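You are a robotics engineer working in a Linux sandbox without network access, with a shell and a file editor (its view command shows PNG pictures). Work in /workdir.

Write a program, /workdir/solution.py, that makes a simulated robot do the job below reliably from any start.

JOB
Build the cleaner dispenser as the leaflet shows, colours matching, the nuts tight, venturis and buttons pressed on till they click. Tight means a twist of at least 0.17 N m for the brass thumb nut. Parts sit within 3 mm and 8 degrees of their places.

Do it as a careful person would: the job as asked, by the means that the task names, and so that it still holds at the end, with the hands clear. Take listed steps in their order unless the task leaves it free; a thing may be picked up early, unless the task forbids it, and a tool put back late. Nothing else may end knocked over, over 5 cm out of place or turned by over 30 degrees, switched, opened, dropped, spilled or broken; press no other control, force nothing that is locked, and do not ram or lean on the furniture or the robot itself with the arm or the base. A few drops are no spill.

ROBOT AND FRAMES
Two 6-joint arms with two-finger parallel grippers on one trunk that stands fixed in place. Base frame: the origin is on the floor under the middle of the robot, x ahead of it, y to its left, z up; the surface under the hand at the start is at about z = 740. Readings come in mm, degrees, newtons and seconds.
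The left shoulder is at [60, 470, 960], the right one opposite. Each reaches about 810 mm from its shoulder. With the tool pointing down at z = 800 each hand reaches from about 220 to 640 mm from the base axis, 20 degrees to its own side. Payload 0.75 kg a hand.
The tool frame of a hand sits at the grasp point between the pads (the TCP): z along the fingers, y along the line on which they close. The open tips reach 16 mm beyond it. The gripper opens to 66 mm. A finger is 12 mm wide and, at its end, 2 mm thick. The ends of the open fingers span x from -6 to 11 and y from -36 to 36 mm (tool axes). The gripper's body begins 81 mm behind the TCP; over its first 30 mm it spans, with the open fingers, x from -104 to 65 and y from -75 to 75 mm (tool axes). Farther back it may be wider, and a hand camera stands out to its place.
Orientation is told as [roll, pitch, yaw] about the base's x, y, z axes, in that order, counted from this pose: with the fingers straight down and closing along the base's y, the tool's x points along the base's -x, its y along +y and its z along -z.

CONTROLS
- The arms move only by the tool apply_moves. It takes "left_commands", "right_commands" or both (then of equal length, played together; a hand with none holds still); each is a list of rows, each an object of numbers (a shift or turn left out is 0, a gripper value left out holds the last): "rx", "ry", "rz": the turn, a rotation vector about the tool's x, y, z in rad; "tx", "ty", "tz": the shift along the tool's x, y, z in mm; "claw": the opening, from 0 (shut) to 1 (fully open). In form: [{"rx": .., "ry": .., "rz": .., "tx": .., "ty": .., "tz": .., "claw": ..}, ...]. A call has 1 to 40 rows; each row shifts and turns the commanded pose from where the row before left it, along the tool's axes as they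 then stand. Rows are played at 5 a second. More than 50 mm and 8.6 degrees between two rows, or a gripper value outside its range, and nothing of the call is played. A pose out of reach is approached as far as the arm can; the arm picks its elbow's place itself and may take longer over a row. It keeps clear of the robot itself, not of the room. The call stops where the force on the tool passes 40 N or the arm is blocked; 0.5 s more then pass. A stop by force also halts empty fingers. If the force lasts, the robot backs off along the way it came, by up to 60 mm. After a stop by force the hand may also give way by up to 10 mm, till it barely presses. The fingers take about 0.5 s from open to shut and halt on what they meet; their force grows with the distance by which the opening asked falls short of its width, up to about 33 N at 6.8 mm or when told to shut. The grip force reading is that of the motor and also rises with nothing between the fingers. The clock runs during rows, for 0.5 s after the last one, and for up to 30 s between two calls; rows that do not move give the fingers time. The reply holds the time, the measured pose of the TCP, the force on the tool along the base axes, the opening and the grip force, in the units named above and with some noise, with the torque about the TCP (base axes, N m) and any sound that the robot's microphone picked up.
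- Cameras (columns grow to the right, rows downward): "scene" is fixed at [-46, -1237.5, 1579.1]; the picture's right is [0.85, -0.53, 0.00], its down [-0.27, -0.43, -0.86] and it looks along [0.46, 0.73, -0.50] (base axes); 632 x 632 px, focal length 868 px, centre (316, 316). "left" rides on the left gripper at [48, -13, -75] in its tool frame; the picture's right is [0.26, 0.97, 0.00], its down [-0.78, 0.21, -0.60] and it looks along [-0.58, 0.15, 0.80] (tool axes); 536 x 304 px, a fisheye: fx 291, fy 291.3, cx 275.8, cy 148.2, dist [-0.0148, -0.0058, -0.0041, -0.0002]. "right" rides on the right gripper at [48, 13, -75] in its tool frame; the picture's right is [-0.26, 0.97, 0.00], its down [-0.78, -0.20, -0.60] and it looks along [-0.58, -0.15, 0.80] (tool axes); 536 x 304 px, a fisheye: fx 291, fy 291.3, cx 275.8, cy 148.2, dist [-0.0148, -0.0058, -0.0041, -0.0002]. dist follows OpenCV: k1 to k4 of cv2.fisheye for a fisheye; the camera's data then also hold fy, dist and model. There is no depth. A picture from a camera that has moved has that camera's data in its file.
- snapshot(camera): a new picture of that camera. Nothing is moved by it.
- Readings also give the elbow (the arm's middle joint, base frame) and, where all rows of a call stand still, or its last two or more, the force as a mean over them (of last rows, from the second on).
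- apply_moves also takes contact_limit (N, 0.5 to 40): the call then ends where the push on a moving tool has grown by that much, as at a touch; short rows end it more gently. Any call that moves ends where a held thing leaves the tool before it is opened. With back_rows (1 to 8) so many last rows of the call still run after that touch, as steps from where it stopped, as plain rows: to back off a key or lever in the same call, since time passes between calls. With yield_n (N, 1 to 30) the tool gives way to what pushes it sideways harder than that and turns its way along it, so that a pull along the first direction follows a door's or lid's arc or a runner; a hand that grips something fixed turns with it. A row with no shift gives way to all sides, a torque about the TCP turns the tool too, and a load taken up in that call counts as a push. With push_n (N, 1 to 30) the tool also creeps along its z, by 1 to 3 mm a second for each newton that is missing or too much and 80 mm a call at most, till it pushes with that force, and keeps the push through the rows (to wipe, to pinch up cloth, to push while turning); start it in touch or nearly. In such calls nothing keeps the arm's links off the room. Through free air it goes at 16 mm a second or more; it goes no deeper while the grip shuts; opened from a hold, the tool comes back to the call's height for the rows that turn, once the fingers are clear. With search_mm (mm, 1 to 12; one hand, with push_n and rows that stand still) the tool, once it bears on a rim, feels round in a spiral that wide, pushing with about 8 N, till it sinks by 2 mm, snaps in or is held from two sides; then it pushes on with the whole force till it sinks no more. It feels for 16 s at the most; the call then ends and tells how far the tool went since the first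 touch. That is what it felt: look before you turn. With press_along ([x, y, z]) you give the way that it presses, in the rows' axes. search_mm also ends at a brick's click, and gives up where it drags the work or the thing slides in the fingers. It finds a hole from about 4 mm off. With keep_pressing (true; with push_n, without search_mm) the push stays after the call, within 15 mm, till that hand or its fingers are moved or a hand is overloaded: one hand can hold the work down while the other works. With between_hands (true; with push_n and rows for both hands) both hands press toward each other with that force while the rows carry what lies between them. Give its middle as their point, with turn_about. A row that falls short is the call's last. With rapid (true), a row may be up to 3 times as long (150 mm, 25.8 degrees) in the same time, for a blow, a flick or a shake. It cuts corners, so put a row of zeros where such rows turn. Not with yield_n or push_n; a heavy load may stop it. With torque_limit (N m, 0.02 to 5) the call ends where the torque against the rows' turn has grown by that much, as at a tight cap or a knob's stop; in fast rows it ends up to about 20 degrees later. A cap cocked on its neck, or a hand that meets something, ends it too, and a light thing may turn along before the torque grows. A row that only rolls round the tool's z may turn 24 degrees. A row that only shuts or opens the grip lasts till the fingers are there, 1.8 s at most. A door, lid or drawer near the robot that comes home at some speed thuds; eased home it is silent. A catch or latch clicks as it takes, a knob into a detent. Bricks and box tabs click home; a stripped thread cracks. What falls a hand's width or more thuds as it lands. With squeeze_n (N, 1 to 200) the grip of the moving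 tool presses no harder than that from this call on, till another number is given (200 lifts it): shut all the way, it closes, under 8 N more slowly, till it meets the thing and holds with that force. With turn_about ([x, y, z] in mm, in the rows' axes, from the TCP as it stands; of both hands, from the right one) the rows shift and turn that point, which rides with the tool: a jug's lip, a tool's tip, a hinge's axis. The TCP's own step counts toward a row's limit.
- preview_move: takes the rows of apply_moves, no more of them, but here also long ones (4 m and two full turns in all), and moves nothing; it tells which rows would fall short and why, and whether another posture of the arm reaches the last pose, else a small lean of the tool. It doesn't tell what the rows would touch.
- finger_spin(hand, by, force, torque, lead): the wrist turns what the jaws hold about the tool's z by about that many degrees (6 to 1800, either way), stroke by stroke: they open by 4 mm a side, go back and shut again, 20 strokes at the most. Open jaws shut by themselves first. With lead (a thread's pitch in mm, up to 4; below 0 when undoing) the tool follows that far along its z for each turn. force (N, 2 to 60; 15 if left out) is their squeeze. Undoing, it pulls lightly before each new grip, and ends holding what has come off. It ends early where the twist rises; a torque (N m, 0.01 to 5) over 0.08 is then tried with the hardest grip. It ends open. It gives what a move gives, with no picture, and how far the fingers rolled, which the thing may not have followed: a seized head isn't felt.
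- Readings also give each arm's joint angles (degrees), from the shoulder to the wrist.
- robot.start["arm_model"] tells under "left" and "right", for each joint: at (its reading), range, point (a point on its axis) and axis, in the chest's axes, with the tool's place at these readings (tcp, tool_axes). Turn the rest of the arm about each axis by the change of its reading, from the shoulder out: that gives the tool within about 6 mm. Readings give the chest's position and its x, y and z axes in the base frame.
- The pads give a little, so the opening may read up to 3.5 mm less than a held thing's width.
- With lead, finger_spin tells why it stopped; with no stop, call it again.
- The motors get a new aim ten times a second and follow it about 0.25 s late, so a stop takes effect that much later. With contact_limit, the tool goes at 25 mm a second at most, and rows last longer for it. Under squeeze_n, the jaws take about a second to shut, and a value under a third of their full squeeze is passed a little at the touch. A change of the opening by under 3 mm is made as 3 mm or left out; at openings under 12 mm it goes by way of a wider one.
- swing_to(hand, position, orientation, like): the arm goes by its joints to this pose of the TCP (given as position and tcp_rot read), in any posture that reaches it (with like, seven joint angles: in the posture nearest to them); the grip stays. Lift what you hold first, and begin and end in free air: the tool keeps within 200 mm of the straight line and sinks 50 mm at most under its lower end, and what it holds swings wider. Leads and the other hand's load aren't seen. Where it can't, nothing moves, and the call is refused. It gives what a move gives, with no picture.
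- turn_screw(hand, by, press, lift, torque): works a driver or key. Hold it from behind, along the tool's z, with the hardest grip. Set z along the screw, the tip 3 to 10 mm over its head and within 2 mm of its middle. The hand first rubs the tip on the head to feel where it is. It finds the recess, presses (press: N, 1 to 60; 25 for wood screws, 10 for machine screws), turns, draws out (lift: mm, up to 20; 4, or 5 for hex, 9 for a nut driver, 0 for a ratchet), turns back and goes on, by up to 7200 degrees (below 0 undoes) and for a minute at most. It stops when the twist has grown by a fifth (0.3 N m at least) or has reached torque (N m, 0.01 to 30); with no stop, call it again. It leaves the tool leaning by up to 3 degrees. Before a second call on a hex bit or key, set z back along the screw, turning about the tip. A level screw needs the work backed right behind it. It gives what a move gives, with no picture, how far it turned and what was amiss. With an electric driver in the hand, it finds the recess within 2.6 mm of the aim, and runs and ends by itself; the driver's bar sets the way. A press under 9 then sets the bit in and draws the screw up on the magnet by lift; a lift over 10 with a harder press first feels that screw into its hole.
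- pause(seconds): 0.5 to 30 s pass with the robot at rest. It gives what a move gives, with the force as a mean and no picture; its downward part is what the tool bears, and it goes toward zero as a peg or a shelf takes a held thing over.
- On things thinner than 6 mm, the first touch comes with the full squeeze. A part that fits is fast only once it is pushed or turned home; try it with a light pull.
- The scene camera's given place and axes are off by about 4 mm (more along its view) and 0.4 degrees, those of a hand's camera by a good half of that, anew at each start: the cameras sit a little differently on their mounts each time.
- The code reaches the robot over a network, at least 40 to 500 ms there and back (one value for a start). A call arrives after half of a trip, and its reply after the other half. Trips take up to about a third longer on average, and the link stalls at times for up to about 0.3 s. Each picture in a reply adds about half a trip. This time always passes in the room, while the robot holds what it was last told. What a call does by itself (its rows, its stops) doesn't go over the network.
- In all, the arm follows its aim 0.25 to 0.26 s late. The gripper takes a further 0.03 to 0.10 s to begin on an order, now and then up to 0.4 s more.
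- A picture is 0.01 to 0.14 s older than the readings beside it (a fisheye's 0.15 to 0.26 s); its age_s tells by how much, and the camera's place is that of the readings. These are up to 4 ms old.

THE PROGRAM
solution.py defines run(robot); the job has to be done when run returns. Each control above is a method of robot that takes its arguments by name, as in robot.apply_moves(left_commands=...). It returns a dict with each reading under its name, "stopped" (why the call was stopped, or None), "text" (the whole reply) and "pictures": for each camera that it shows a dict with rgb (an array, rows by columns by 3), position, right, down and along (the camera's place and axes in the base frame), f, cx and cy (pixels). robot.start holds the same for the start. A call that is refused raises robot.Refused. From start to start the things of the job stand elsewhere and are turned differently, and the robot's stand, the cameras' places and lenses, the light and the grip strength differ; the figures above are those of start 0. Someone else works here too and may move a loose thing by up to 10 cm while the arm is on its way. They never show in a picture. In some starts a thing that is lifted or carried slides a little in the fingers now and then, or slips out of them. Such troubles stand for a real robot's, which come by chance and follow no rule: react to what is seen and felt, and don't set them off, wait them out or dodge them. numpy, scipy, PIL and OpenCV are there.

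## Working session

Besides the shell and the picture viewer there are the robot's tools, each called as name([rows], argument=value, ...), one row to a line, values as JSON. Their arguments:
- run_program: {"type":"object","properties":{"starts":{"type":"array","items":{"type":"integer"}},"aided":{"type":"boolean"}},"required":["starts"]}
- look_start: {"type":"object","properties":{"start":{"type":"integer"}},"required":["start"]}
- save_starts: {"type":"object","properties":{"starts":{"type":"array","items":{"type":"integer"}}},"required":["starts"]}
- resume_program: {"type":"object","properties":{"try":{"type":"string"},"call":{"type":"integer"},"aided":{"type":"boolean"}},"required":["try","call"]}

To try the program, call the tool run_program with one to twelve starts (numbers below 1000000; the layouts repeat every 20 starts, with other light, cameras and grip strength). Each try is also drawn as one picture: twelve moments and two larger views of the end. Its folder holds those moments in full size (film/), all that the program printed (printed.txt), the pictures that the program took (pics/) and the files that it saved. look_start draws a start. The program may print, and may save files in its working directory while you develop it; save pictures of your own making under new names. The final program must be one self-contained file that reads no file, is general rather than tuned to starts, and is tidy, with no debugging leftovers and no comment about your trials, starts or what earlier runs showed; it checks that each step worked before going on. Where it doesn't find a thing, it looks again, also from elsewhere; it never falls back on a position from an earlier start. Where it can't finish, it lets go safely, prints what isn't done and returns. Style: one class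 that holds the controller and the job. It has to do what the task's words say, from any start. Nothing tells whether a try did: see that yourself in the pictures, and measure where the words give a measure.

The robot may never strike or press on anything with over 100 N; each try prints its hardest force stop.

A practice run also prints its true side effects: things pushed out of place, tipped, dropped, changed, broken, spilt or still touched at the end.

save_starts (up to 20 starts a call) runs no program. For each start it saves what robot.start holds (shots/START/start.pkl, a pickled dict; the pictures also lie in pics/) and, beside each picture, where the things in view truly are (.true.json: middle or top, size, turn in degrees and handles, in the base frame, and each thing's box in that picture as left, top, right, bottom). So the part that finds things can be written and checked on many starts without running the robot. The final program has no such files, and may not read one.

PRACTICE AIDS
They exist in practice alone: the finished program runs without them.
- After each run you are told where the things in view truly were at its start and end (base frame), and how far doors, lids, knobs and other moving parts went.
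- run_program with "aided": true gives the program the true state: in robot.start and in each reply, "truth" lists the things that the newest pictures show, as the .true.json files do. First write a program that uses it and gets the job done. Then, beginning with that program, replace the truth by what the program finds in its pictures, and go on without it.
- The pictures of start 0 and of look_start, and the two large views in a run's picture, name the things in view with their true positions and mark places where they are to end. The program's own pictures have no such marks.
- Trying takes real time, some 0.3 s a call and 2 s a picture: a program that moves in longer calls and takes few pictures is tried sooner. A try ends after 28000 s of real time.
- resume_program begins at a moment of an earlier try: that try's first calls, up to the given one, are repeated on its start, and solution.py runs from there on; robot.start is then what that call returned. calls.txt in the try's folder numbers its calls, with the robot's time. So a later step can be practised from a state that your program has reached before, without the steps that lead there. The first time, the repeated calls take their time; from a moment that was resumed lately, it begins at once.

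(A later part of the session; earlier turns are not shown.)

```bash
cd /workdir; sed -n 1690,2096p solution.py
```

```text
        if is_upright(here):
            return self.move_aside(thing, handy=lambda place: self.choose_grasp(arm, thing, goal, suits, here=place))
        grasp = self.choose_roll(arm, thing, here)
        if grasp:
            return self.shift_part(arm, thing, grasp, grasp.end)
        nudges = [shift(x, y, 0) for x, y in product((-10, 10), repeat=2)]
        self.move_aside(thing, handy=lambda place: all(self.choose_roll(arm, thing, nudge @ place) for nudge in nudges))

    # ------------------------------------------------------------ making room

    def loose_parts(self):
        return [thing for thing in self.known() if thing.holder is None and thing.kind not in ("chassis", "rack")]

    def in_the_way(self, zone, margin, mover):
        tree = cKDTree(zone)
        return [thing for thing in self.loose_parts()
                if thing is not mover and tree.query(carry(thing.frame, thing.solid.skin))[0].min() < margin]

    def clear_way(self, zone, margin, mover):
        """Puts aside whatever stands near the points that a thing, or a hand, is to pass."""
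        for arm in self.arms:
            if arm.held:
                self.lay_down(arm)
        for _ in self.things:
            for thing in self.things:
                if thing is not self.rack:
                    self.seek(thing)
            blockers = self.in_the_way(zone, margin, mover)
            if not blockers:
                return
            self.move_aside(min(blockers, key=lambda blocker: blocker.frame[0, 3]), zone)
        raise RuntimeError(f"no room for the {mover.kind}")

    def draw_chassis_near(self):
        """Drags the chassis, stretch by stretch, to where both arms reach it from above."""
        chassis, goal = self.chassis, BUILD_PLACE
        for attempt in range(7):
            if slide_between(chassis.frame, goal) < 5 + 2 * attempt:
                return
            stop, holds = self.plan_drag(goal)
            hands = np.vstack([carry(grasp.frame, HAND_SKIN) for _, grasp in holds])
            self.clear_way(np.vstack([swept(chassis.solid.skin, chassis.frame, goal),
                                      swept(hands[hands[:, 2] < 85], chassis.frame, stop)]), 16, chassis)
            self.take_turn(holds[0][0])
            try:
                self.drag_chassis([(arm, self.grip_chassis(arm, grasp)) for arm, grasp in holds], stop)
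            finally:
                self.release_chassis([arm for arm, _ in holds])
        raise RuntimeError("the chassis does not come to its place")

    def plan_drag(self, goal):
        """The chassis's next stop, and its holds: both hands on the posts, or else one on the middle valve."""
        for arms, longest in ((self.arms, 165), (self.arms, 100), ([self.right], 70), ([self.left], 70)):
            stop = partway(self.chassis.frame, goal, 1 / np.ceil(slide_between(self.chassis.frame, goal) / longest))
            suits = on_own_post if len(arms) == 2 else on_valve
            grasps = [self.choose_grasp(arm, self.chassis, stop, suits, self.loose_parts()) for arm in arms]
            if None not in grasps:
                return stop, list(zip(arms, grasps))
        raise RuntimeError("no way to take the chassis")

    def grip_chassis(self, arm, grasp):
        """Gives the pose of the tool on the chassis, once the fingers have closed."""
        chassis = self.chassis
        self.approach(arm, shift(0, 0, 15) @ hover_over(chassis.frame @ grasp.frame), PAD, room_for(grasp.width))
        require(self.remeasure(self.look(arm), chassis, [6, 6, 0, 0, 0, 2]), "the chassis is not where it was")
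        self.align(arm, chassis.frame @ grasp.frame @ shift(-2, 0, 0), PAD, 1.5)
        self.set_fingers(arm, 0)
        require(abs(arm.opening - grasp.width) <= 3, "the fingers did not close on the chassis")
        return inverse(chassis.frame) @ self.tool(arm)

    def release_chassis(self, arms):
        for arm in arms:
            self.relax(arm)
            self.set_fingers(arm, room_for(max(arm.opening, POST_WIDTH)))
        for arm in arms:
            self.lift_off(arm)
        self.take_turn(arms[0])
        self.find_chassis(arms[0])

    def drag_chassis(self, grips, goal):
        """Pulls, harder and harder, till the chassis has come as far as a goal."""
        def way_left():
            return np.ravel([((goal - self.chassis.frame) @ grip)[:3, 3] for _, grip in grips])

        way = unit(way_left())
        for force in np.divide(DRAGGING_FORCES, len(grips)):
            stopped = self.play_together([(arm, self.dragging_aims(arm, grip, goal, force)) for arm, grip in grips])
            first, last = (carry(self.tool(arm) @ inverse(grip), [x, VALVE_ROW, 0])
                           for (arm, grip), x in zip((grips[0], grips[-1]), STUDS))
            self.chassis.frame = standing(*(first + last)[:2] / 2, heading(last - first)) @ shift(0, -VALVE_ROW, 0)
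            if stopped or way_left() @ way < 6:
                return

    def dragging_aims(self, arm, grip, goal, force):
        way, angles, aims = ((goal - self.chassis.frame) @ grip)[:3, 3], arm.angles, []
        pull = force * way / max(np.linalg.norm(way), 8)
        for share in np.linspace(0, 1, 3 + int(slide_between(self.chassis.frame, goal) / 10))[1:]:
            before, angles = angles, self.angles_for(arm, partway(self.chassis.frame, goal, share) @ grip, angles)
            aims.append(aim_for(arm, angles, sense_of(angles - before), pull))
        return aims

    def draw_cover_near(self):
        """Draws the cover in till it can be taken from above."""
        arm, cover = self.right, self.cover
        self.lose(cover)
        for _ in range(6):
            self.seek(cover)
            inward = (arm.shoulder - cover.frame[:3, 3]) * [1, 1, 0]
            away = np.linalg.norm(inward)
            if away < REACH - 8:
                return self.clear_way(carry(cover.frame, cover.solid.skin), 12, cover)
            across = cover.frame[:3, 1] * np.sign(cover.frame[:3, 1] @ inward)
            hooked = away < HOOKING_REACH - arm.margin and angle_between(across, inward) < 45
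            pull = (away - REACH + 20) * across if hooked else 55 * unit(inward)
            zone = swept(cover.solid.skin, cover.frame, shift(*pull) @ cover.frame)
            self.clear_way(zone, 18 if hooked else 30, cover)
            self.rake(arm, cover, pull, hooked)
        raise RuntimeError("the cover does not come within reach")

    def rake(self, arm, thing, pull, hooked=False):
        """Slides a thing over the table, with the open fingers hooked behind it or the shut ones pressed on its top."""
        def touch(share, tilt):
            middle, radius = carry(thing.frame, thing.solid.middle), thing.solid.high[1]
            if hooked:
                point = middle - 2.5 * UP - (radius + 8 * (not share) + 10 * np.tan(np.radians(tilt + 11))) * unit(pull)
            else:
                point = middle + (middle[2] - TABLE) * UP + 12 * (thing is self.cover) * unit(pull)
            return pose(leaning(heading(-pull), tilt), point + share * pull) @ shift(*-FINGER_HEEL)

        first, last = (min(range(8, 61, 2), key=lambda tilt: strain(arm, touch(share, tilt))) for share in (0, 1))
        require(strain(arm, touch(0, first)) < np.inf, f"the {thing.kind} is too far away")
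        self.take_turn(arm)
        self.approach(arm, raised(arm, touch(0, first), 30, FINGER_HEEL), FINGER_HEEL, FULL_OPENING * hooked)
        self.loosen(thing, [1.5, 1.5, 0, 0, 0, 1])
        self.review(self.look(arm), thing, needed=True)
        require(thing.frame is not None, f"the {thing.kind} is not where it was")
        self.align(arm, shift(0, 0, 0 if hooked else 3) @ touch(0, first), FINGER_HEEL, 2.5)
        path = [touch(share, first + share * (last - first)) for share in np.linspace(0, 1, 5)]
        self.glide(arm, *path, step=10, rest=3, force=(not hooked) * RAKING_FORCE * (0.4 * unit(pull) - UP))
        self.glide(arm, shift(*25 * UP - 8 * unit(pull)) @ self.tool(arm), step=10)
        thing.frame = shift(*pull) @ thing.frame
        self.lose(thing)

    def get_ready(self):
        for arm in self.arms:
            self.relax(arm)
            self.park(arm)
        self.find_chassis(self.left)
        for arm in self.arms:
            self.calibrate(arm, CALIBRATION_VIEWS)
            self.survey(arm, [thing for thing in self.things if self.arm_for(thing) is arm], 3)

    # ------------------------------------------------------------ fitting

    def off_seat(self, thing, seat):
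        """Where a thing is, counted from its seat on the chassis."""
        return inverse(self.chassis.frame @ seat) @ self.place_of(thing)

    def over_seat(self, arm, seat, height):
        """The pose of the tool with the held thing so high over its seat."""
        thing = arm.held
        level = min(height, SEATS["cover"][1] - 4 - seat[2, 3] if thing is self.cover else 0)
        tool = self.chassis.frame @ seat @ shift(0, 0, level) @ inverse(thing.frame)
        return raised(arm, tool, height - level, thing.frame[:3, 3])

    def check_chassis(self, view):
        if not self.remeasure(view, self.chassis, [6, 6, 0, 0, 0, 2]):
            self.find_chassis(view.arm)
            raise RuntimeError("the chassis has moved")

    def height_over(self, arm, seat):
        return self.off_seat(arm.held, seat)[2, 3]

    def feel_in(self, arm):
        """Lets the held thing, which bears on a rim, feel around for its opening."""
        self.play_aims(arm, [], rest=3, push_n=8, search_mm=4, press_along=(-self.tool(arm)[2, :3]).tolist())
        self.relax(arm)

    def offer(self, arm, seat):
        """Lets the held thing down till it has entered its place. Gives the seat, turned to suit."""
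        thing = arm.held
        entry = SEATS[thing.kind][1] - seat[2, 3]
        seat = inverse(self.chassis.frame) @ self.turned_to_suit(arm, self.chassis.frame @ seat)
        self.approach(arm, self.over_seat(arm, seat, entry + 9), thing.frame[:3, 3])
        for attempt, (x, y) in enumerate(TRIAL_SHIFTS):
            view, seen = self.inspect(arm)
            require(seen or self.share_shown(view, thing) > 0.75, f"the {thing.kind} is not to be seen in the fingers")
            self.check_chassis(view)
            trial = shift(x, y, 0) @ shift(*ENTRY_SHIFTS.get(thing.kind, (0, 0)), 0) @ seat
            self.align(arm, self.over_seat(arm, trial, entry + 3), thing.frame[:3, 3], 0.7)
            insist(self.settle(arm, self.over_seat(arm, trial, entry - 6)))
            if self.height_over(arm, seat) > entry - 2.5 and (attempt or thing.kind == "venturi"):
                self.feel_in(arm)
            *aside, height = self.off_seat(thing, seat)[:3, 3]
            if height < entry - 2.5 and np.hypot(*aside) < 6:
                return seat
            self.glide(arm, shift(0, 0, 10) @ self.tool(arm), step=6)
        raise RuntimeError(f"the {thing.kind} does not enter its place")

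    def lower(self, arm, seat):
        """Lets the held thing down to its seat in short steps, feeling its way where it catches."""
        catches = 0
        while catches < 4:
            goal = max(self.height_over(arm, seat) - 9, -1.5)
            insist(self.settle(arm, self.over_seat(arm, seat, goal)))
            height = self.height_over(arm, seat)
            if goal == -1.5 and height < (6 if arm.held.kind in PRESS_POINTS else 2.3):
                return
            if height > goal + 3.5:
                catches += 1
                self.feel_in(arm)
        raise RuntimeError(f"the {arm.held.kind} does not go down")

    def press_home(self, arm):
        """Presses down, harder and harder, till it clicks."""
        angles = arm.angles
        for force in PRESSING_FORCES[:3] if arm.held else PRESSING_FORCES:
            if self.has_clicked() or self.swing(arm, pressing_aim(arm, angles, force)):
                break

    def press_on_top(self, thing):
        """Presses on a part with the fingertips of the handier arm."""
        height, opening, azimuths = PRESS_POINTS[thing.kind]
        obstacles = self.obstacles([thing])

        def touch(azimuth, tilt, above):
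            top = levelled(self.place_of(thing), self.place_of(thing)[2, 3] + height + above)
            return top @ pose(leaning(azimuth, tilt), [0, 0, 0]) @ shift(*-FINGERTIP)

        options = [(self.pose_cost(arm, touch(*way, 0), opening - 13, obstacles) + way[1] / 2, arm, way)
                   for arm in self.arms for way in product(azimuths, range(0, 25, 4))]
        cost, arm, way = min(options, key=lambda option: option[0])
        require(cost < np.inf, f"no way to press the {thing.kind}")
        self.take_turn(arm)
        self.approach(arm, raised(arm, touch(*way, 0), 25, FINGERTIP), FINGERTIP, opening)
        view = self.look(arm)
        self.check_chassis(view)
        self.measure(view, thing)
        self.align(arm, raised(arm, touch(*way, 0), 14, FINGERTIP), FINGERTIP, 1.0)
        insist(self.settle(arm, raised(arm, touch(*way, 0), -3, FINGERTIP)))
        self.press_home(arm)
        self.relax(arm)
        self.lift_off(arm)

    def has_clicked(self):
        sounds = [line for line in self.heard.splitlines() if line.startswith("heard")]
        return any("snap" in sound or "click" in sound for sound in sounds)

    def leave_seated(self, arm, seat):
        """Lets go of a thing on its seat and looks whether it sits there."""
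        thing = arm.held
        self.relax(arm)
        self.let_go(arm, self.chassis, seat, [0.7, 0.7, 0.5, 1, 1, 0.1 if thing.kind in ROUND_KINDS else 1])
        thing.solid = solid_of(thing.kind, thing.colour, "seated")
        for swerve in (0, 35, -35):
            point = carry(self.chassis.frame, seat[:3, 3])
            view = self.look_at(arm, point, 150, 5, swerve) if swerve else self.look(arm)
            self.measure(view, self.chassis)
            if thing.kind == "piston":
                seen = self.share_shown(view, thing) > 0.6
            else:
                seen = self.remeasure(view, thing, [2, 2, 5, 6, 6, 0])
            off = self.off_seat(thing, seat)
            thing.seated = bool(seen) and np.linalg.norm(off[:3, 3]) < 2.5 and angle_between(off[:3, 2], UP) < 6
            if thing.seated:
                return
        thing.solid = solid_of(thing.kind, thing.colour)
        if not self.remeasure(view, thing, [5, 5, 12, 12, 12, 5]):
            self.lose(thing)
            self.upset = True
        raise RuntimeError(f"the {thing.kind} does not sit in its place")

    def fetch(self, arm, parts, seat):
        """Takes up the handiest of some parts, or the one that lies amiss on the chassis."""
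        if parts[0] is self.cover and self.cover.holder is None:
            self.draw_cover_near()
        goal = self.chassis.frame @ seat
        easiest = self.choose_grasp(arm, parts[0], goal, for_fitting(60), here=goal)
        require(easiest, f"no way to set the {parts[0].kind} in")
        suits = for_fitting(max(MOST_TILT.get(parts[0].kind, 48), easiest.tilt))
        for _ in range(7):
            for thing in parts:
                self.seek(thing)
            near = [thing for thing in parts if thing.holder is self.chassis] or list(parts)
            near.sort(key=lambda thing: self.place_of(thing)[0, 3])
            options = [(thing, self.choose_grasp(arm, thing, goal, suits)) for thing in near]
            thing, grasp = min(options, key=lambda option: option[1].cost if option[1] else np.inf)
            if grasp:
                self.take_turn(arm)
                return self.pick(arm, thing, grasp)
            self.make_handy(thing, goal, suits)
        raise RuntimeError(f"no way to take the {thing.kind}")

    def seat_for(self, kind, x):
        """Where a part is set on the chassis."""
        if kind == "tip":
            ports = [carry(thing.frame, 32 * UP) for thing in self.things if thing.kind == "venturi"]
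            return shift(*min(ports, key=lambda port: abs(port[0] - x))[:2], SEATS[kind][0])
        row = VENTURI_ROW if kind == "venturi" else VALVE_ROW
        return shift(x, row, SEATS[kind][0] + THREAD_LENGTH * (kind == "nut"))

    def seat_part(self, parts, seat):
        """Brings one of some like parts to its seat."""
        arm = self.arm_for(parts[0])
        if arm.held and (arm.held.kind != "tip" or not arm.grasp.fits or arm.margin):
            self.lay_down(arm)
        if not arm.held:
            self.fetch(arm, parts, seat)
        self.heard = ""
        seat = self.offer(arm, seat)
        self.lower(arm, seat)
        if arm.held.kind in PRESS_POINTS and arm.grasp.tilt < 10:
            self.press_home(arm)
        self.leave_seated(arm, seat)

    def install(self, kind, colour, x):
        """One step of the leaflet."""
        parts = [thing for thing in self.things if (thing.kind, thing.colour) == (kind, colour) and not thing.fitted]
        if not self.cover.fitted and slide_between(self.chassis.frame, BUILD_PLACE) > 14:
            self.draw_chassis_near()
        if not any(thing.seated for thing in parts):
            self.seat_part(parts, self.seat_for(kind, x))
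        thing = max(parts, key=lambda thing: thing.seated)
        if kind in PRESS_POINTS and not self.has_clicked():
            self.press_on_top(thing)
            require(self.has_clicked(), f"the {kind} has not clicked")
        if kind == "nut":
            self.tighten(thing)
        thing.fitted = True

    # ------------------------------------------------------------ tightening

    def around_nut(self, arm, nut, degrees, above=0.0):
        """The tool at a nut, rolled clockwise, so that only the wrist's joints move to keep the pads on the nut."""
        wrist = carry(self.place_of(nut), (WRIST + FINGERTIP[2] + 3.5 + above) * UP)
        axes = leaning(bearing(arm, wrist), 0) @ about_z(degrees) @ turn([0, -PAD[0] / (WRIST + PAD[2]), 0])
        return pose(axes, wrist + WRIST * axes[:, 2])

    def roll_aim(self, arm, nut, degrees, above=0.0):
        tool = self.around_nut(arm, nut, degrees, above)
        return aim_for(arm, self.angles_for(arm, tool, upright_angles(arm, tool)), 0)

    def grip_nut(self, arm, nut, degrees):
        """Rolls the open fingers to an angle above a nut, looks how far it has got and grips it."""
        insist(self.swing(arm, self.roll_aim(arm, nut, degrees, 20)))
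        self.loosen(self.chassis, [1, 1, 0, 0, 0, 0.4])
        self.loosen(nut, [0, 0, 1, 0, 0, 0])
        require(self.measure(self.look(arm), nut), "the nut is not to be seen on its stud")
        self.align(arm, self.around_nut(arm, nut, degrees), PAD, 1.6)
        self.relax(arm)
        self.set_fingers(arm, 0)
        require(abs(arm.opening - NUT_WIDTH) <= 2, "the fingers did not close on the nut")

    def turn_nut(self, arm, nut, sweep, limit):
        """One stroke of the wrist, so many degrees to either side. Tells whether the twist has reached a limit."""
        self.grip_nut(arm, nut, -sweep)
        aims = [self.roll_aim(arm, nut, degrees) for degrees in np.linspace(-sweep, sweep, 41)[1:]]
        stopped = self.play_aims(arm, aims, rest=0, torque_limit=limit)
        reached = "torque" in (stopped or "") or arm.torque[2] > limit + WRIST_FRICTION
        self.relax(arm)
        self.set_fingers(arm, room_for(NUT_WIDTH))
        self.glide(arm, shift(0, 0, 20) @ self.tool(arm), step=15)
        require(reached or not stopped, stopped)
        return reached

    def tighten(self, nut):
        """Runs a nut down in long strokes, and pulls it tight in slow ones."""
        arm = min(self.arms, key=lambda arm: strain(arm, self.around_nut(arm, nut, 0)))
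        self.take_turn(arm)
        self.approach(arm, self.around_nut(arm, nut, 0, 25), PAD, room_for(NUT_WIDTH))
        self.check_chassis(self.look(arm))
        for stroke in range(12):
            bears = self.turn_nut(arm, nut, LONG_STROKE, SNUG) or stroke > 7
            tight = bears and any(self.turn_nut(arm, nut, SLOW_STROKE, twist) for twist in TIGHT)
            if tight and nut.frame[2, 3] < SEATS["nut"][0] + 4:
                return
        raise RuntimeError("the nut does not get tight")

    # ------------------------------------------------------------ the job

    def build(self):
        steps = list(STEPS)
        try:
            self.persist(self.get_ready)
            self.persist(self.draw_chassis_near)
            for arm in self.arms:
                self.persist(self.calibrate, arm, CALIBRATION_VIEWS[1:3])
            while steps:
                self.persist(self.install, *steps[0])
                steps.pop(0)
            print("The dispenser is built.")
        except Exception as failure:
            print(f"Stopped: {failure}. Not done:", ", ".join(f"{colour} {kind}" for kind, colour, _ in steps))
        for arm in self.arms:
            with suppress(Exception):
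                self.persist(self.retire, arm)

    def retire(self, arm):
        """Puts down what a hand still holds and takes it off the work."""
        if arm.held:
            self.lay_down(arm)
        self.park(arm)


def run(robot):
    Assembler(robot).build()
```

```bash
cd /workdir; cp solution.py my/solution_062.py; md5sum solution.py
```

```text
3e2e93bc4cb377cbb06b3c0ac2bee149  solution.py
```

run_program(starts=[400,401,402,403,404,405,406,407,408,409])

```text
start 400: the program ran to its end; ended at 1788 s after 1026 calls; force stops 0; side effects: none; picture: runs/062_start400/film.png
truly, at the start (base frame, mm): dispenser chassis middle [560.0, -93.0, 771.0], turned -79.0 degrees; red piston middle [632.0, 95.0, 770.0], turned 80.0 degrees; yellow metering tip middle [676.0, 148.0, 758.0], turned 89.0 degrees; return spring middle [371.0, -312.0, 751.0], turned 88.0 degrees; blue piston middle [520.0, 115.0, 770.0], turned 84.0 degrees; purple metering tip middle [678.0, 228.0, 758.0], turned 89.0 degrees; return spring middle [528.0, -299.0, 751.0], turned 90.0 degrees; green piston middle [581.0, 111.0, 770.0], turned 85.0 degrees; orange metering tip middle [677.0, 188.0, 758.0], turned 89.0 degrees; return spring middle [370.0, -356.0, 751.0], turned 64.0 degrees; valve cover middle [679.0, -482.0, 747.0], turned -86.0 degrees; venturi middle [391.0, 62.0, 756.0], turned -94.0 degrees; red push button middle [415.0, -413.0, 749.0], turned 101.0 degrees; venturi middle [437.0, 118.0, 756.0], turned -96.0 degrees; blue push button middle [481.0, -299.0, 749.0], turned 74.0 degrees; venturi middle [475.0, 206.0, 756.0], turned -55.0 degrees
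truly, at the end (base frame, mm): dispenser chassis middle [298.0, -6.0, 771.0], turned -92.0 degrees; red piston middle [346.0, 53.0, 790.0], turned 44.0 degrees; yellow metering tip middle [289.0, 55.0, 785.0], turned 10.0 degrees; return spring middle [345.0, 53.0, 797.0], turned 116.0 degrees; blue piston middle [342.0, -16.0, 790.0], turned 61.0 degrees; purple metering tip middle [287.0, -13.0, 785.0], turned 56.0 degrees; orange metering tip middle [284.0, -81.0, 785.0], turned 26.0 degrees; return spring middle [343.0, -16.0, 797.0], turned 107.0 degrees; valve cover middle [343.0, -15.0, 778.0], turned 87.0 degrees; venturi middle [280.0, -13.0, 764.0], turned -93.0 degrees; red push button middle [346.0, 53.0, 817.0], turned 143.0 degrees; venturi middle [283.0, 55.0, 764.0], turned -93.0 degrees; blue push button middle [342.0, -16.0, 817.0], turned 117.0 degrees; venturi middle [277.0, -81.0, 764.0], turned -92.0 degrees; green push button middle [340.0, -84.0, 817.0], turned 164.0 degrees; brass thumb nut middle [338.0, -126.0, 793.0], turned 59.0 degrees
The dispenser is built.

start 401: the program ran to its end; ended at 2046 s after 1309 calls; force stops 0; side effects: none; picture: runs/062_start401/film.png
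truly, at the start (base frame, mm): dispenser chassis middle [553.0, 7.0, 771.0], turned -82.0 degrees; red piston middle [579.0, 262.0, 770.0], turned 108.0 degrees; yellow metering tip middle [675.0, 242.0, 758.0], turned 82.0 degrees; return spring middle [362.0, -127.0, 751.0], turned 126.0 degrees; blue piston middle [625.0, 341.0, 770.0], turned 87.0 degrees; purple metering tip middle [686.0, 321.0, 758.0], turned 82.0 degrees; return spring middle [407.0, -221.0, 751.0], turned 72.0 degrees; green piston middle [531.0, 212.0, 770.0], turned 94.0 degrees; orange metering tip middle [681.0, 282.0, 758.0], turned 82.0 degrees; return spring middle [514.0, -250.0, 751.0], turned 118.0 degrees; valve cover middle [669.0, -335.0, 747.0], turned -90.0 degrees; venturi middle [368.0, 140.0, 756.0], turned -84.0 degrees; red push button middle [545.0, -371.0, 749.0], turned 91.0 degrees; venturi middle [428.0, 199.0, 756.0], turned -94.0 degrees; blue push button middle [410.0, -171.0, 749.0], turned 115.0 degrees; venturi middle [402.0, 318.0, 756.0], turned -126.0 degrees
truly, at the end (base frame, mm): dispenser chassis middle [292.0, -14.0, 771.0], turned -89.0 degrees; red piston middle [337.0, 47.0, 790.0], turned 66.0 degrees; yellow metering tip middle [280.0, 46.0, 785.0], turned 39.0 degrees; return spring middle [336.0, 47.0, 797.0], turned 127.0 degrees; purple metering tip middle [282.0, -22.0, 785.0], turned 23.0 degrees; return spring middle [337.0, -21.0, 797.0], turned 101.0 degrees; orange metering tip middle [282.0, -90.0, 785.0], turned 23.0 degrees; valve cover middle [337.0, -21.0, 778.0], turned -89.0 degrees; venturi middle [276.0, -90.0, 764.0], turned -88.0 degrees; red push button middle [337.0, 47.0, 817.0], turned 140.0 degrees; venturi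 middle [275.0, -22.0, 764.0], turned -89.0 degrees; blue push button middle [337.0, -22.0, 817.0], turned 132.0 degrees; venturi middle [274.0, 46.0, 764.0], turned -89.0 degrees; green push button middle [339.0, -89.0, 817.0], turned 115.0 degrees; brass thumb nut middle [336.0, 89.0, 793.0], turned 107.0 degrees; tip holder middle [680.0, 280.0, 747.0], turned -98.0 degrees
setback: the fingers did not close on the nut
setback: the fingers did not close on the nut
setback: a nut is not to be found
setback: stopped in row 7 (right hand): the held thing left the tool; the commanded pose is now the measured one
setback: the fingers did not close on the nut
The dispenser is built.

start 402: the program ran to its end; ended at 1626 s after 1034 calls; force stops 0; side effects: none; picture: runs/062_start402/film.png
truly, at the start (base frame, mm): dispenser chassis middle [536.0, -5.0, 771.0], turned -82.0 degrees; red piston middle [642.0, 192.0, 770.0], turned 104.0 degrees; yellow metering tip middle [713.0, 230.0, 758.0], turned 102.0 degrees; return spring middle [527.0, -314.0, 751.0], turned 80.0 degrees; blue piston middle [537.0, 278.0, 770.0], turned 98.0 degrees; purple metering tip middle [696.0, 308.0, 758.0], turned 102.0 degrees; return spring middle [539.0, -191.0, 751.0], turned 102.0 degrees; green piston middle [536.0, 180.0, 770.0], turned 72.0 degrees; orange metering tip middle [705.0, 269.0, 758.0], turned 102.0 degrees; return spring middle [381.0, -267.0, 751.0], turned 109.0 degrees; valve cover middle [666.0, -344.0, 747.0], turned -93.0 degrees; venturi middle [421.0, 204.0, 756.0], turned -74.0 degrees; red push button middle [526.0, -405.0, 749.0], turned 90.0 degrees; venturi middle [373.0, 147.0, 756.0], turned -101.0 degrees;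 blue push button middle [600.0, -231.0, 749.0], turned 84.0 degrees; venturi middle [401.0, 294.0, 756.0], turned -111.0 degrees
truly, at the end (base frame, mm): dispenser chassis middle [290.0, -9.0, 771.0], turned -91.0 degrees; red piston middle [336.0, 50.0, 790.0], turned 63.0 degrees; yellow metering tip middle [280.0, 52.0, 785.0], turned 31.0 degrees; return spring middle [334.0, -85.0, 797.0], turned 126.0 degrees; blue piston middle [336.0, -18.0, 790.0], turned 52.0 degrees; purple metering tip middle [279.0, -17.0, 785.0], turned 43.0 degrees; green piston middle [335.0, -85.0, 790.0], turned 42.0 degrees; orange metering tip middle [279.0, -84.0, 785.0], turned 56.0 degrees; return spring middle [336.0, -17.0, 797.0], turned 137.0 degrees; valve cover middle [335.0, -18.0, 778.0], turned -90.0 degrees; venturi middle [272.0, -85.0, 764.0], turned -90.0 degrees; venturi middle [273.0, -17.0, 764.0], turned -90.0 degrees; venturi middle [273.0, 51.0, 764.0], turned -91.0 degrees; green push button middle [335.0, -85.0, 817.0], turned 114.0 degrees; brass thumb nut middle [334.0, -127.0, 793.0], turned 90.0 degrees; brass thumb nut middle [336.0, 93.0, 793.0], turned 105.0 degrees
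The dispenser is built.

start 403: the program ran to its end; ended at 1696 s after 1009 calls; force stops 0; side effects: none; picture: runs/062_start403/film.png
truly, at the start (base frame, mm): dispenser chassis middle [559.0, -23.0, 771.0], turned -70.0 degrees; red piston middle [657.0, 205.0, 770.0], turned 93.0 degrees; yellow metering tip middle [664.0, 255.0, 758.0], turned 85.0 degrees; return spring middle [328.0, -165.0, 751.0], turned 70.0 degrees; blue piston middle [581.0, 347.0, 770.0], turned 62.0 degrees; purple metering tip middle [671.0, 335.0, 758.0], turned 85.0 degrees; return spring middle [440.0, -266.0, 751.0], turned 118.0 degrees; green piston middle [597.0, 188.0, 770.0], turned 109.0 degrees; orange metering tip middle [667.0, 295.0, 758.0], turned 85.0 degrees; return spring middle [389.0, -317.0, 751.0], turned 100.0 degrees; valve cover middle [684.0, -375.0, 747.0], turned -78.0 degrees; venturi middle [359.0, 124.0, 756.0], turned -83.0 degrees; red push button middle [593.0, -397.0, 749.0], turned 84.0 degrees; venturi middle [358.0, 209.0, 756.0], turned -114.0 degrees; blue push button middle [537.0, -251.0, 749.0], turned 96.0 degrees; venturi middle [515.0, 208.0, 756.0], turned -97.0 degrees
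truly, at the end (base frame, mm): dispenser chassis middle [304.0, -6.0, 771.0], turned -90.0 degrees; red piston middle [349.0, 54.0, 790.0], turned 64.0 degrees; yellow metering tip middle [293.0, 54.0, 785.0], turned 25.0 degrees; blue piston middle [349.0, -14.0, 790.0], turned 18.0 degrees; purple metering tip middle [293.0, -14.0, 785.0], turned 25.0 degrees; orange metering tip middle [292.0, -82.0, 785.0], turned 26.0 degrees; valve cover middle [348.0, -13.0, 778.0], turned 90.0 degrees; venturi middle [286.0, -82.0, 764.0], turned -90.0 degrees; red push button middle [349.0, 54.0, 817.0], turned 129.0 degrees; venturi middle [287.0, 54.0, 764.0], turned -90.0 degrees; blue push button middle [349.0, -14.0, 817.0], turned 127.0 degrees; venturi middle [286.0, -14.0, 764.0], turned -90.0 degrees; green push button middle [349.0, -82.0, 817.0], turned 123.0 degrees; brass thumb nut middle [348.0, -124.0, 793.0], turned 73.0 degrees; brass thumb nut middle [350.0, 96.0, 793.0], turned 101.0 degrees; tip holder middle [667.0, 296.0, 747.0], turned -94.0 degrees
The dispenser is built.

start 404: the program ran to its end; ended at 1899 s after 968 calls; force stops 0; side effects: none; picture: runs/062_start404/film.png
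truly, at the start (base frame, mm): dispenser chassis middle [520.0, -13.0, 771.0], turned -81.0 degrees; red piston middle [558.0, 241.0, 770.0], turned 121.0 degrees; yellow metering tip middle [705.0, 256.0, 758.0], turned 99.0 degrees; return spring middle [463.0, -244.0, 751.0], turned 70.0 degrees; blue piston middle [611.0, 349.0, 770.0], turned 93.0 degrees; purple metering tip middle [693.0, 335.0, 758.0], turned 99.0 degrees; return spring middle [376.0, -225.0, 751.0], turned 54.0 degrees; green piston middle [618.0, 216.0, 770.0], turned 65.0 degrees; orange metering tip middle [699.0, 296.0, 758.0], turned 99.0 degrees; return spring middle [384.0, -339.0, 751.0], turned 129.0 degrees; valve cover middle [693.0, -371.0, 747.0], turned -82.0 degrees; venturi middle [359.0, 134.0, 756.0], turned -51.0 degrees; red push button middle [510.0, -384.0, 749.0], turned 101.0 degrees; venturi middle [462.0, 236.0, 756.0], turned -111.0 degrees; blue push button middle [597.0, -285.0, 749.0], turned 76.0 degrees; venturi middle [503.0, 306.0, 756.0], turned -84.0 degrees
truly, at the end (base frame, mm): dispenser chassis middle [285.0, -11.0, 771.0], turned -89.0 degrees; red piston middle [330.0, 49.0, 790.0], turned 88.0 degrees; yellow metering tip middle [273.0, 48.0, 785.0], turned 41.0 degrees; purple metering tip middle [274.0, -20.0, 785.0], turned 25.0 degrees; orange metering tip middle [274.0, -87.0, 785.0], turned 40.0 degrees; valve cover middle [331.0, -19.0, 778.0], turned -89.0 degrees; venturi middle [268.0, -87.0, 764.0], turned -89.0 degrees; red push button middle [330.0, 49.0, 817.0], turned 146.0 degrees; venturi middle [267.0, 49.0, 764.0], turned -89.0 degrees; blue push button middle [330.0, -18.0, 817.0], turned 122.0 degrees; venturi middle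 [267.0, -19.0, 764.0], turned -89.0 degrees; green push button middle [331.0, -86.0, 817.0], turned 116.0 degrees; brass thumb nut middle [331.0, -129.0, 793.0], turned 94.0 degrees; brass thumb nut middle [329.0, 91.0, 793.0], turned 129.0 degrees; tip holder middle [699.0, 296.0, 747.0], turned -81.0 degrees
The dispenser is built.

start 405: the program ran to its end; ended at 1677 s after 977 calls; force stops 0; side effects: none; picture: runs/062_start405/film.png
truly, at the start (base frame, mm): dispenser chassis middle [563.0, -30.0, 771.0], turned -76.0 degrees; red piston middle [594.0, 249.0, 770.0], turned 61.0 degrees; yellow metering tip middle [682.0, 249.0, 758.0], turned 83.0 degrees; return spring middle [391.0, -191.0, 751.0], turned 104.0 degrees; blue piston middle [606.0, 305.0, 770.0], turned 103.0 degrees; purple metering tip middle [692.0, 328.0, 758.0], turned 83.0 degrees; return spring middle [457.0, -234.0, 751.0], turned 56.0 degrees; green piston middle [567.0, 179.0, 770.0], turned 102.0 degrees; orange metering tip middle [687.0, 288.0, 758.0], turned 83.0 degrees; return spring middle [466.0, -329.0, 751.0], turned 52.0 degrees; valve cover middle [691.0, -377.0, 747.0], turned -104.0 degrees; venturi middle [498.0, 185.0, 756.0], turned -54.0 degrees; red push button middle [535.0, -381.0, 749.0], turned 78.0 degrees; venturi middle [374.0, 192.0, 756.0], turned -67.0 degrees; blue push button middle [402.0, -143.0, 749.0], turned 117.0 degrees; venturi middle [432.0, 346.0, 756.0], turned -65.0 degrees
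truly, at the end (base frame, mm): dispenser chassis middle [292.0, -8.0, 771.0], turned -90.0 degrees; red piston middle [338.0, 52.0, 790.0], turned 16.0 degrees; yellow metering tip middle [282.0, 52.0, 785.0], turned 37.0 degrees; return spring middle [337.0, -16.0, 797.0], turned 134.0 degrees; blue piston middle [337.0, -16.0, 790.0], turned 58.0 degrees; purple metering tip middle [282.0, -16.0, 785.0], turned 37.0 degrees; return spring middle [337.0, 52.0, 797.0], turned 85.0 degrees; orange metering tip middle [281.0, -84.0, 785.0], turned 22.0 degrees; return spring middle [337.0, -84.0, 797.0], turned 96.0 degrees; valve cover middle [338.0, -15.0, 778.0], turned -90.0 degrees; venturi middle [275.0, -84.0, 764.0], turned -90.0 degrees; red push button middle [338.0, 52.0, 817.0], turned 122.0 degrees; venturi middle [275.0, -16.0, 764.0], turned -90.0 degrees; blue push button middle [337.0, -16.0, 817.0], turned 132.0 degrees; venturi middle [275.0, 52.0, 764.0], turned -90.0 degrees; green push button middle [337.0, -84.0, 817.0], turned 113.0 degrees
setback: the spring is not where it was
The dispenser is built.

start 406: the program ran to its end; ended at 1589 s after 986 calls; force stops 0; side effects: none; picture: runs/062_start406/film.png
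truly, at the start (base frame, mm): dispenser chassis middle [544.0, -44.0, 771.0], turned -85.0 degrees; red piston middle [520.0, 175.0, 770.0], turned 81.0 degrees; yellow metering tip middle [670.0, 199.0, 758.0], turned 85.0 degrees; return spring middle [479.0, -269.0, 751.0], turned 83.0 degrees; blue piston middle [615.0, 355.0, 770.0], turned 112.0 degrees; purple metering tip middle [676.0, 279.0, 758.0], turned 85.0 degrees; return spring middle [430.0, -248.0, 751.0], turned 82.0 degrees; green piston middle [657.0, 138.0, 770.0], turned 88.0 degrees; orange metering tip middle [673.0, 239.0, 758.0], turned 85.0 degrees; return spring middle [379.0, -248.0, 751.0], turned 120.0 degrees; valve cover middle [667.0, -353.0, 747.0], turned -85.0 degrees; venturi middle [405.0, 175.0, 756.0], turned -58.0 degrees; red push button middle [527.0, -363.0, 749.0], turned 93.0 degrees; venturi middle [461.0, 239.0, 756.0], turned -92.0 degrees; blue push button middle [565.0, -251.0, 749.0], turned 96.0 degrees; venturi middle [449.0, 338.0, 756.0], turned -69.0 degrees
truly, at the end (base frame, mm): dispenser chassis middle [281.0, -6.0, 771.0], turned -91.0 degrees; red piston middle [327.0, 53.0, 790.0], turned 50.0 degrees; yellow metering tip middle [271.0, 53.0, 785.0], turned 49.0 degrees; return spring middle [324.0, -83.0, 797.0], turned 112.0 degrees; blue piston middle [326.0, -15.0, 790.0], turned 68.0 degrees; purple metering tip middle [269.0, -14.0, 785.0], turned 24.0 degrees; return spring middle [326.0, 52.0, 797.0], turned 111.0 degrees; green piston middle [324.0, -83.0, 790.0], turned 57.0 degrees; orange metering tip middle [268.0, -82.0, 785.0], turned 26.0 degrees; return spring middle [325.0, -15.0, 797.0], turned 149.0 degrees; valve cover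 middle [325.0, -15.0, 778.0], turned -91.0 degrees; venturi middle [261.0, -82.0, 764.0], turned -90.0 degrees; red push button middle [327.0, 53.0, 817.0], turned 137.0 degrees; venturi middle [264.0, 54.0, 764.0], turned -91.0 degrees; blue push button middle [326.0, -15.0, 817.0], turned 126.0 degrees; venturi middle [263.0, -14.0, 764.0], turned -91.0 degrees
The dispenser is built.

start 407: the program ran to its end; ended at 1844 s after 1068 calls; force stops 0; side effects: none; picture: runs/062_start407/film.png
truly, at the start (base frame, mm): dispenser chassis middle [562.0, -93.0, 771.0], turned -98.0 degrees; red piston middle [591.0, 141.0, 770.0], turned 69.0 degrees; yellow metering tip middle [689.0, 161.0, 758.0], turned 102.0 degrees; return spring middle [357.0, -267.0, 751.0], turned 125.0 degrees; blue piston middle [466.0, 236.0, 770.0], turned 82.0 degrees; purple metering tip middle [673.0, 240.0, 758.0], turned 102.0 degrees; return spring middle [352.0, -384.0, 751.0], turned 60.0 degrees; green piston middle [655.0, 99.0, 770.0], turned 66.0 degrees; orange metering tip middle [681.0, 201.0, 758.0], turned 102.0 degrees; return spring middle [599.0, -478.0, 751.0], turned 129.0 degrees; valve cover middle [667.0, -455.0, 747.0], turned -87.0 degrees; venturi middle [488.0, 94.0, 756.0], turned -97.0 degrees; red push button middle [590.0, -345.0, 749.0], turned 80.0 degrees; venturi middle [379.0, 74.0, 756.0], turned -93.0 degrees; blue push button middle [560.0, -280.0, 749.0], turned 82.0 degrees; venturi middle [502.0, 141.0, 756.0], turned -90.0 degrees
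truly, at the end (base frame, mm): dispenser chassis middle [280.0, -19.0, 771.0], turned -92.0 degrees; red piston middle [327.0, 39.0, 790.0], turned 39.0 degrees; yellow metering tip middle [271.0, 42.0, 785.0], turned 9.0 degrees; return spring middle [322.0, -96.0, 797.0], turned 161.0 degrees; blue piston middle [325.0, -28.0, 790.0], turned 59.0 degrees; purple metering tip middle [268.0, -26.0, 785.0], turned 41.0 degrees; return spring middle [328.0, 39.0, 797.0], turned 104.0 degrees; green piston middle [322.0, -96.0, 790.0], turned 34.0 degrees; orange metering tip middle [266.0, -94.0, 785.0], turned 44.0 degrees; return spring middle [325.0, -29.0, 797.0], turned -171.0 degrees; valve cover middle [324.0, -28.0, 778.0], turned 88.0 degrees; venturi middle [265.0, 42.0, 764.0], turned -92.0 degrees; red push button middle [327.0, 39.0, 817.0], turned 132.0 degrees; venturi middle [259.0, -94.0, 764.0], turned -93.0 degrees; blue push button middle [325.0, -28.0, 817.0], turned 127.0 degrees; venturi middle [262.0, -26.0, 764.0], turned -92.0 degrees
setback: the venturi is not where it was
setback: the button is not where it was
The dispenser is built.

start 408: the program ran to its end; ended at 1590 s after 990 calls; force stops 0; side effects: none; picture: runs/062_start408/film.png
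truly, at the start (base frame, mm): dispenser chassis middle [563.0, -21.0, 771.0], turned -105.0 degrees; red piston middle [495.0, 185.0, 770.0], turned 128.0 degrees; yellow metering tip middle [682.0, 243.0, 758.0], turned 55.0 degrees; return spring middle [403.0, -150.0, 751.0], turned 104.0 degrees; blue piston middle [456.0, 311.0, 770.0], turned 75.0 degrees; purple metering tip middle [728.0, 308.0, 758.0], turned 55.0 degrees; return spring middle [472.0, -247.0, 751.0], turned 65.0 degrees; green piston middle [592.0, 191.0, 770.0], turned 125.0 degrees; orange metering tip middle [705.0, 275.0, 758.0], turned 55.0 degrees; return spring middle [386.0, -346.0, 751.0], turned 121.0 degrees; valve cover middle [659.0, -361.0, 747.0], turned -92.0 degrees; venturi middle [378.0, 159.0, 756.0], turned -92.0 degrees; red push button middle [513.0, -401.0, 749.0], turned 115.0 degrees; venturi middle [500.0, 233.0, 756.0], turned -90.0 degrees; blue push button middle [537.0, -219.0, 749.0], turned 61.0 degrees; venturi middle [554.0, 369.0, 756.0], turned -76.0 degrees
truly, at the end (base frame, mm): dispenser chassis middle [296.0, -8.0, 771.0], turned -90.0 degrees; red piston middle [342.0, 52.0, 790.0], turned 98.0 degrees; yellow metering tip middle [286.0, 52.0, 785.0], turned 24.0 degrees; return spring middle [341.0, -84.0, 797.0], turned 102.0 degrees; blue piston middle [342.0, -16.0, 790.0], turned 30.0 degrees; purple metering tip middle [285.0, -16.0, 785.0], turned -6.0 degrees; return spring middle [341.0, 51.0, 797.0], turned 94.0 degrees; green piston middle [340.0, -84.0, 790.0], turned 91.0 degrees; orange metering tip middle [285.0, -83.0, 785.0], turned 13.0 degrees; return spring middle [341.0, -16.0, 797.0], turned 166.0 degrees; valve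 cover middle [341.0, -16.0, 778.0], turned -90.0 degrees; venturi middle [279.0, -16.0, 764.0], turned -91.0 degrees; red push button middle [342.0, 52.0, 817.0], turned 160.0 degrees; venturi middle [278.0, -84.0, 764.0], turned -90.0 degrees; blue push button middle [342.0, -16.0, 817.0], turned 91.0 degrees; venturi middle [279.0, 52.0, 764.0], turned -91.0 degrees
The dispenser is built.

start 409: the program ran to its end; ended at 1343 s after 738 calls; force stops 0; side effects: none; picture: runs/062_start409/film.png
truly, at the start (base frame, mm): dispenser chassis middle [568.0, -96.0, 771.0], turned -73.0 degrees; red piston middle [564.0, 173.0, 770.0], turned 95.0 degrees; yellow metering tip middle [646.0, 155.0, 758.0], turned 85.0 degrees; return spring middle [327.0, -268.0, 751.0], turned 123.0 degrees; blue piston middle [515.0, 143.0, 770.0], turned 70.0 degrees; purple metering tip middle [653.0, 234.0, 758.0], turned 85.0 degrees; return spring middle [412.0, -360.0, 751.0], turned 55.0 degrees; green piston middle [570.0, 106.0, 770.0], turned 94.0 degrees; orange metering tip middle [650.0, 194.0, 758.0], turned 85.0 degrees; return spring middle [459.0, -480.0, 751.0], turned 102.0 degrees; valve cover middle [704.0, -457.0, 747.0], turned -92.0 degrees; venturi middle [382.0, 6.0, 756.0], turned -112.0 degrees; red push button middle [596.0, -447.0, 749.0], turned 85.0 degrees; venturi middle [378.0, 72.0, 756.0], turned -88.0 degrees; blue push button middle [502.0, -293.0, 749.0], turned 69.0 degrees; venturi middle [480.0, 201.0, 756.0], turned -110.0 degrees
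truly, at the end (base frame, mm): dispenser chassis middle [291.0, -8.0, 771.0], turned -92.0 degrees; red piston middle [564.0, 173.0, 770.0], turned 95.0 degrees; yellow metering tip middle [646.0, 155.0, 758.0], turned 85.0 degrees; return spring middle [327.0, -268.0, 751.0], turned 123.0 degrees; blue piston middle [515.0, 143.0, 770.0], turned 70.0 degrees; purple metering tip middle [653.0, 234.0, 758.0], turned 85.0 degrees; return spring middle [412.0, -360.0, 751.0], turned 55.0 degrees; green piston middle [570.0, 106.0, 770.0], turned 94.0 degrees; orange metering tip middle [650.0, 194.0, 758.0], turned 85.0 degrees; return spring middle [459.0, -480.0, 751.0], turned 102.0 degrees; valve cover middle [704.0, -457.0, 747.0], turned -92.0 degrees; venturi middle [398.0, 281.0, 756.0], turned -90.0 degrees; red push button middle [596.0, -447.0, 749.0], turned 85.0 degrees; venturi middle [337.0, 191.0, 756.0], turned -90.0 degrees; blue push button middle [502.0, -293.0, 749.0], turned 69.0 degrees; venturi middle [277.0, 57.0, 772.0], turned -79.0 degrees
setback: stopped in row 19 (left hand): the held thing left the tool; the commanded pose is now the measured one
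setback: a venturi is not to be found
setback: a venturi is not to be found
setback: a venturi is not to be found
setback: a venturi is not to be found
setback: a venturi is not to be found
setback: a venturi is not to be found
setback: a venturi is not to be found
Stopped: a venturi is not to be found. Not done: white venturi, white venturi, white venturi, yellow tip, purple tip, orange tip, red piston, blue piston, green piston, black cover, brass nut, brass nut, wire spring, wire spring, wire spring, red button, blue button, green button
```

```bash
cd /workdir; ls runs/062_start409 runs/062_start409/film | head -40; grep -n "left the tool" runs/062_start409/calls.txt | cut -c1-250; wc -l runs/062_start409/calls.txt
```

```text
runs/062_start409:
calls.txt
film
film.png
pics
printed.txt
solution.py

runs/062_start409/film:
00_0s.png
01_38s.png
02_98s.png
03_141s.png
04_197s.png
05_310s.png
06_436s.png
07_676s.png
08_794s.png
09_932s.png
10_1154s.png
11_1343s.png
738 runs/062_start409/calls.txt
```

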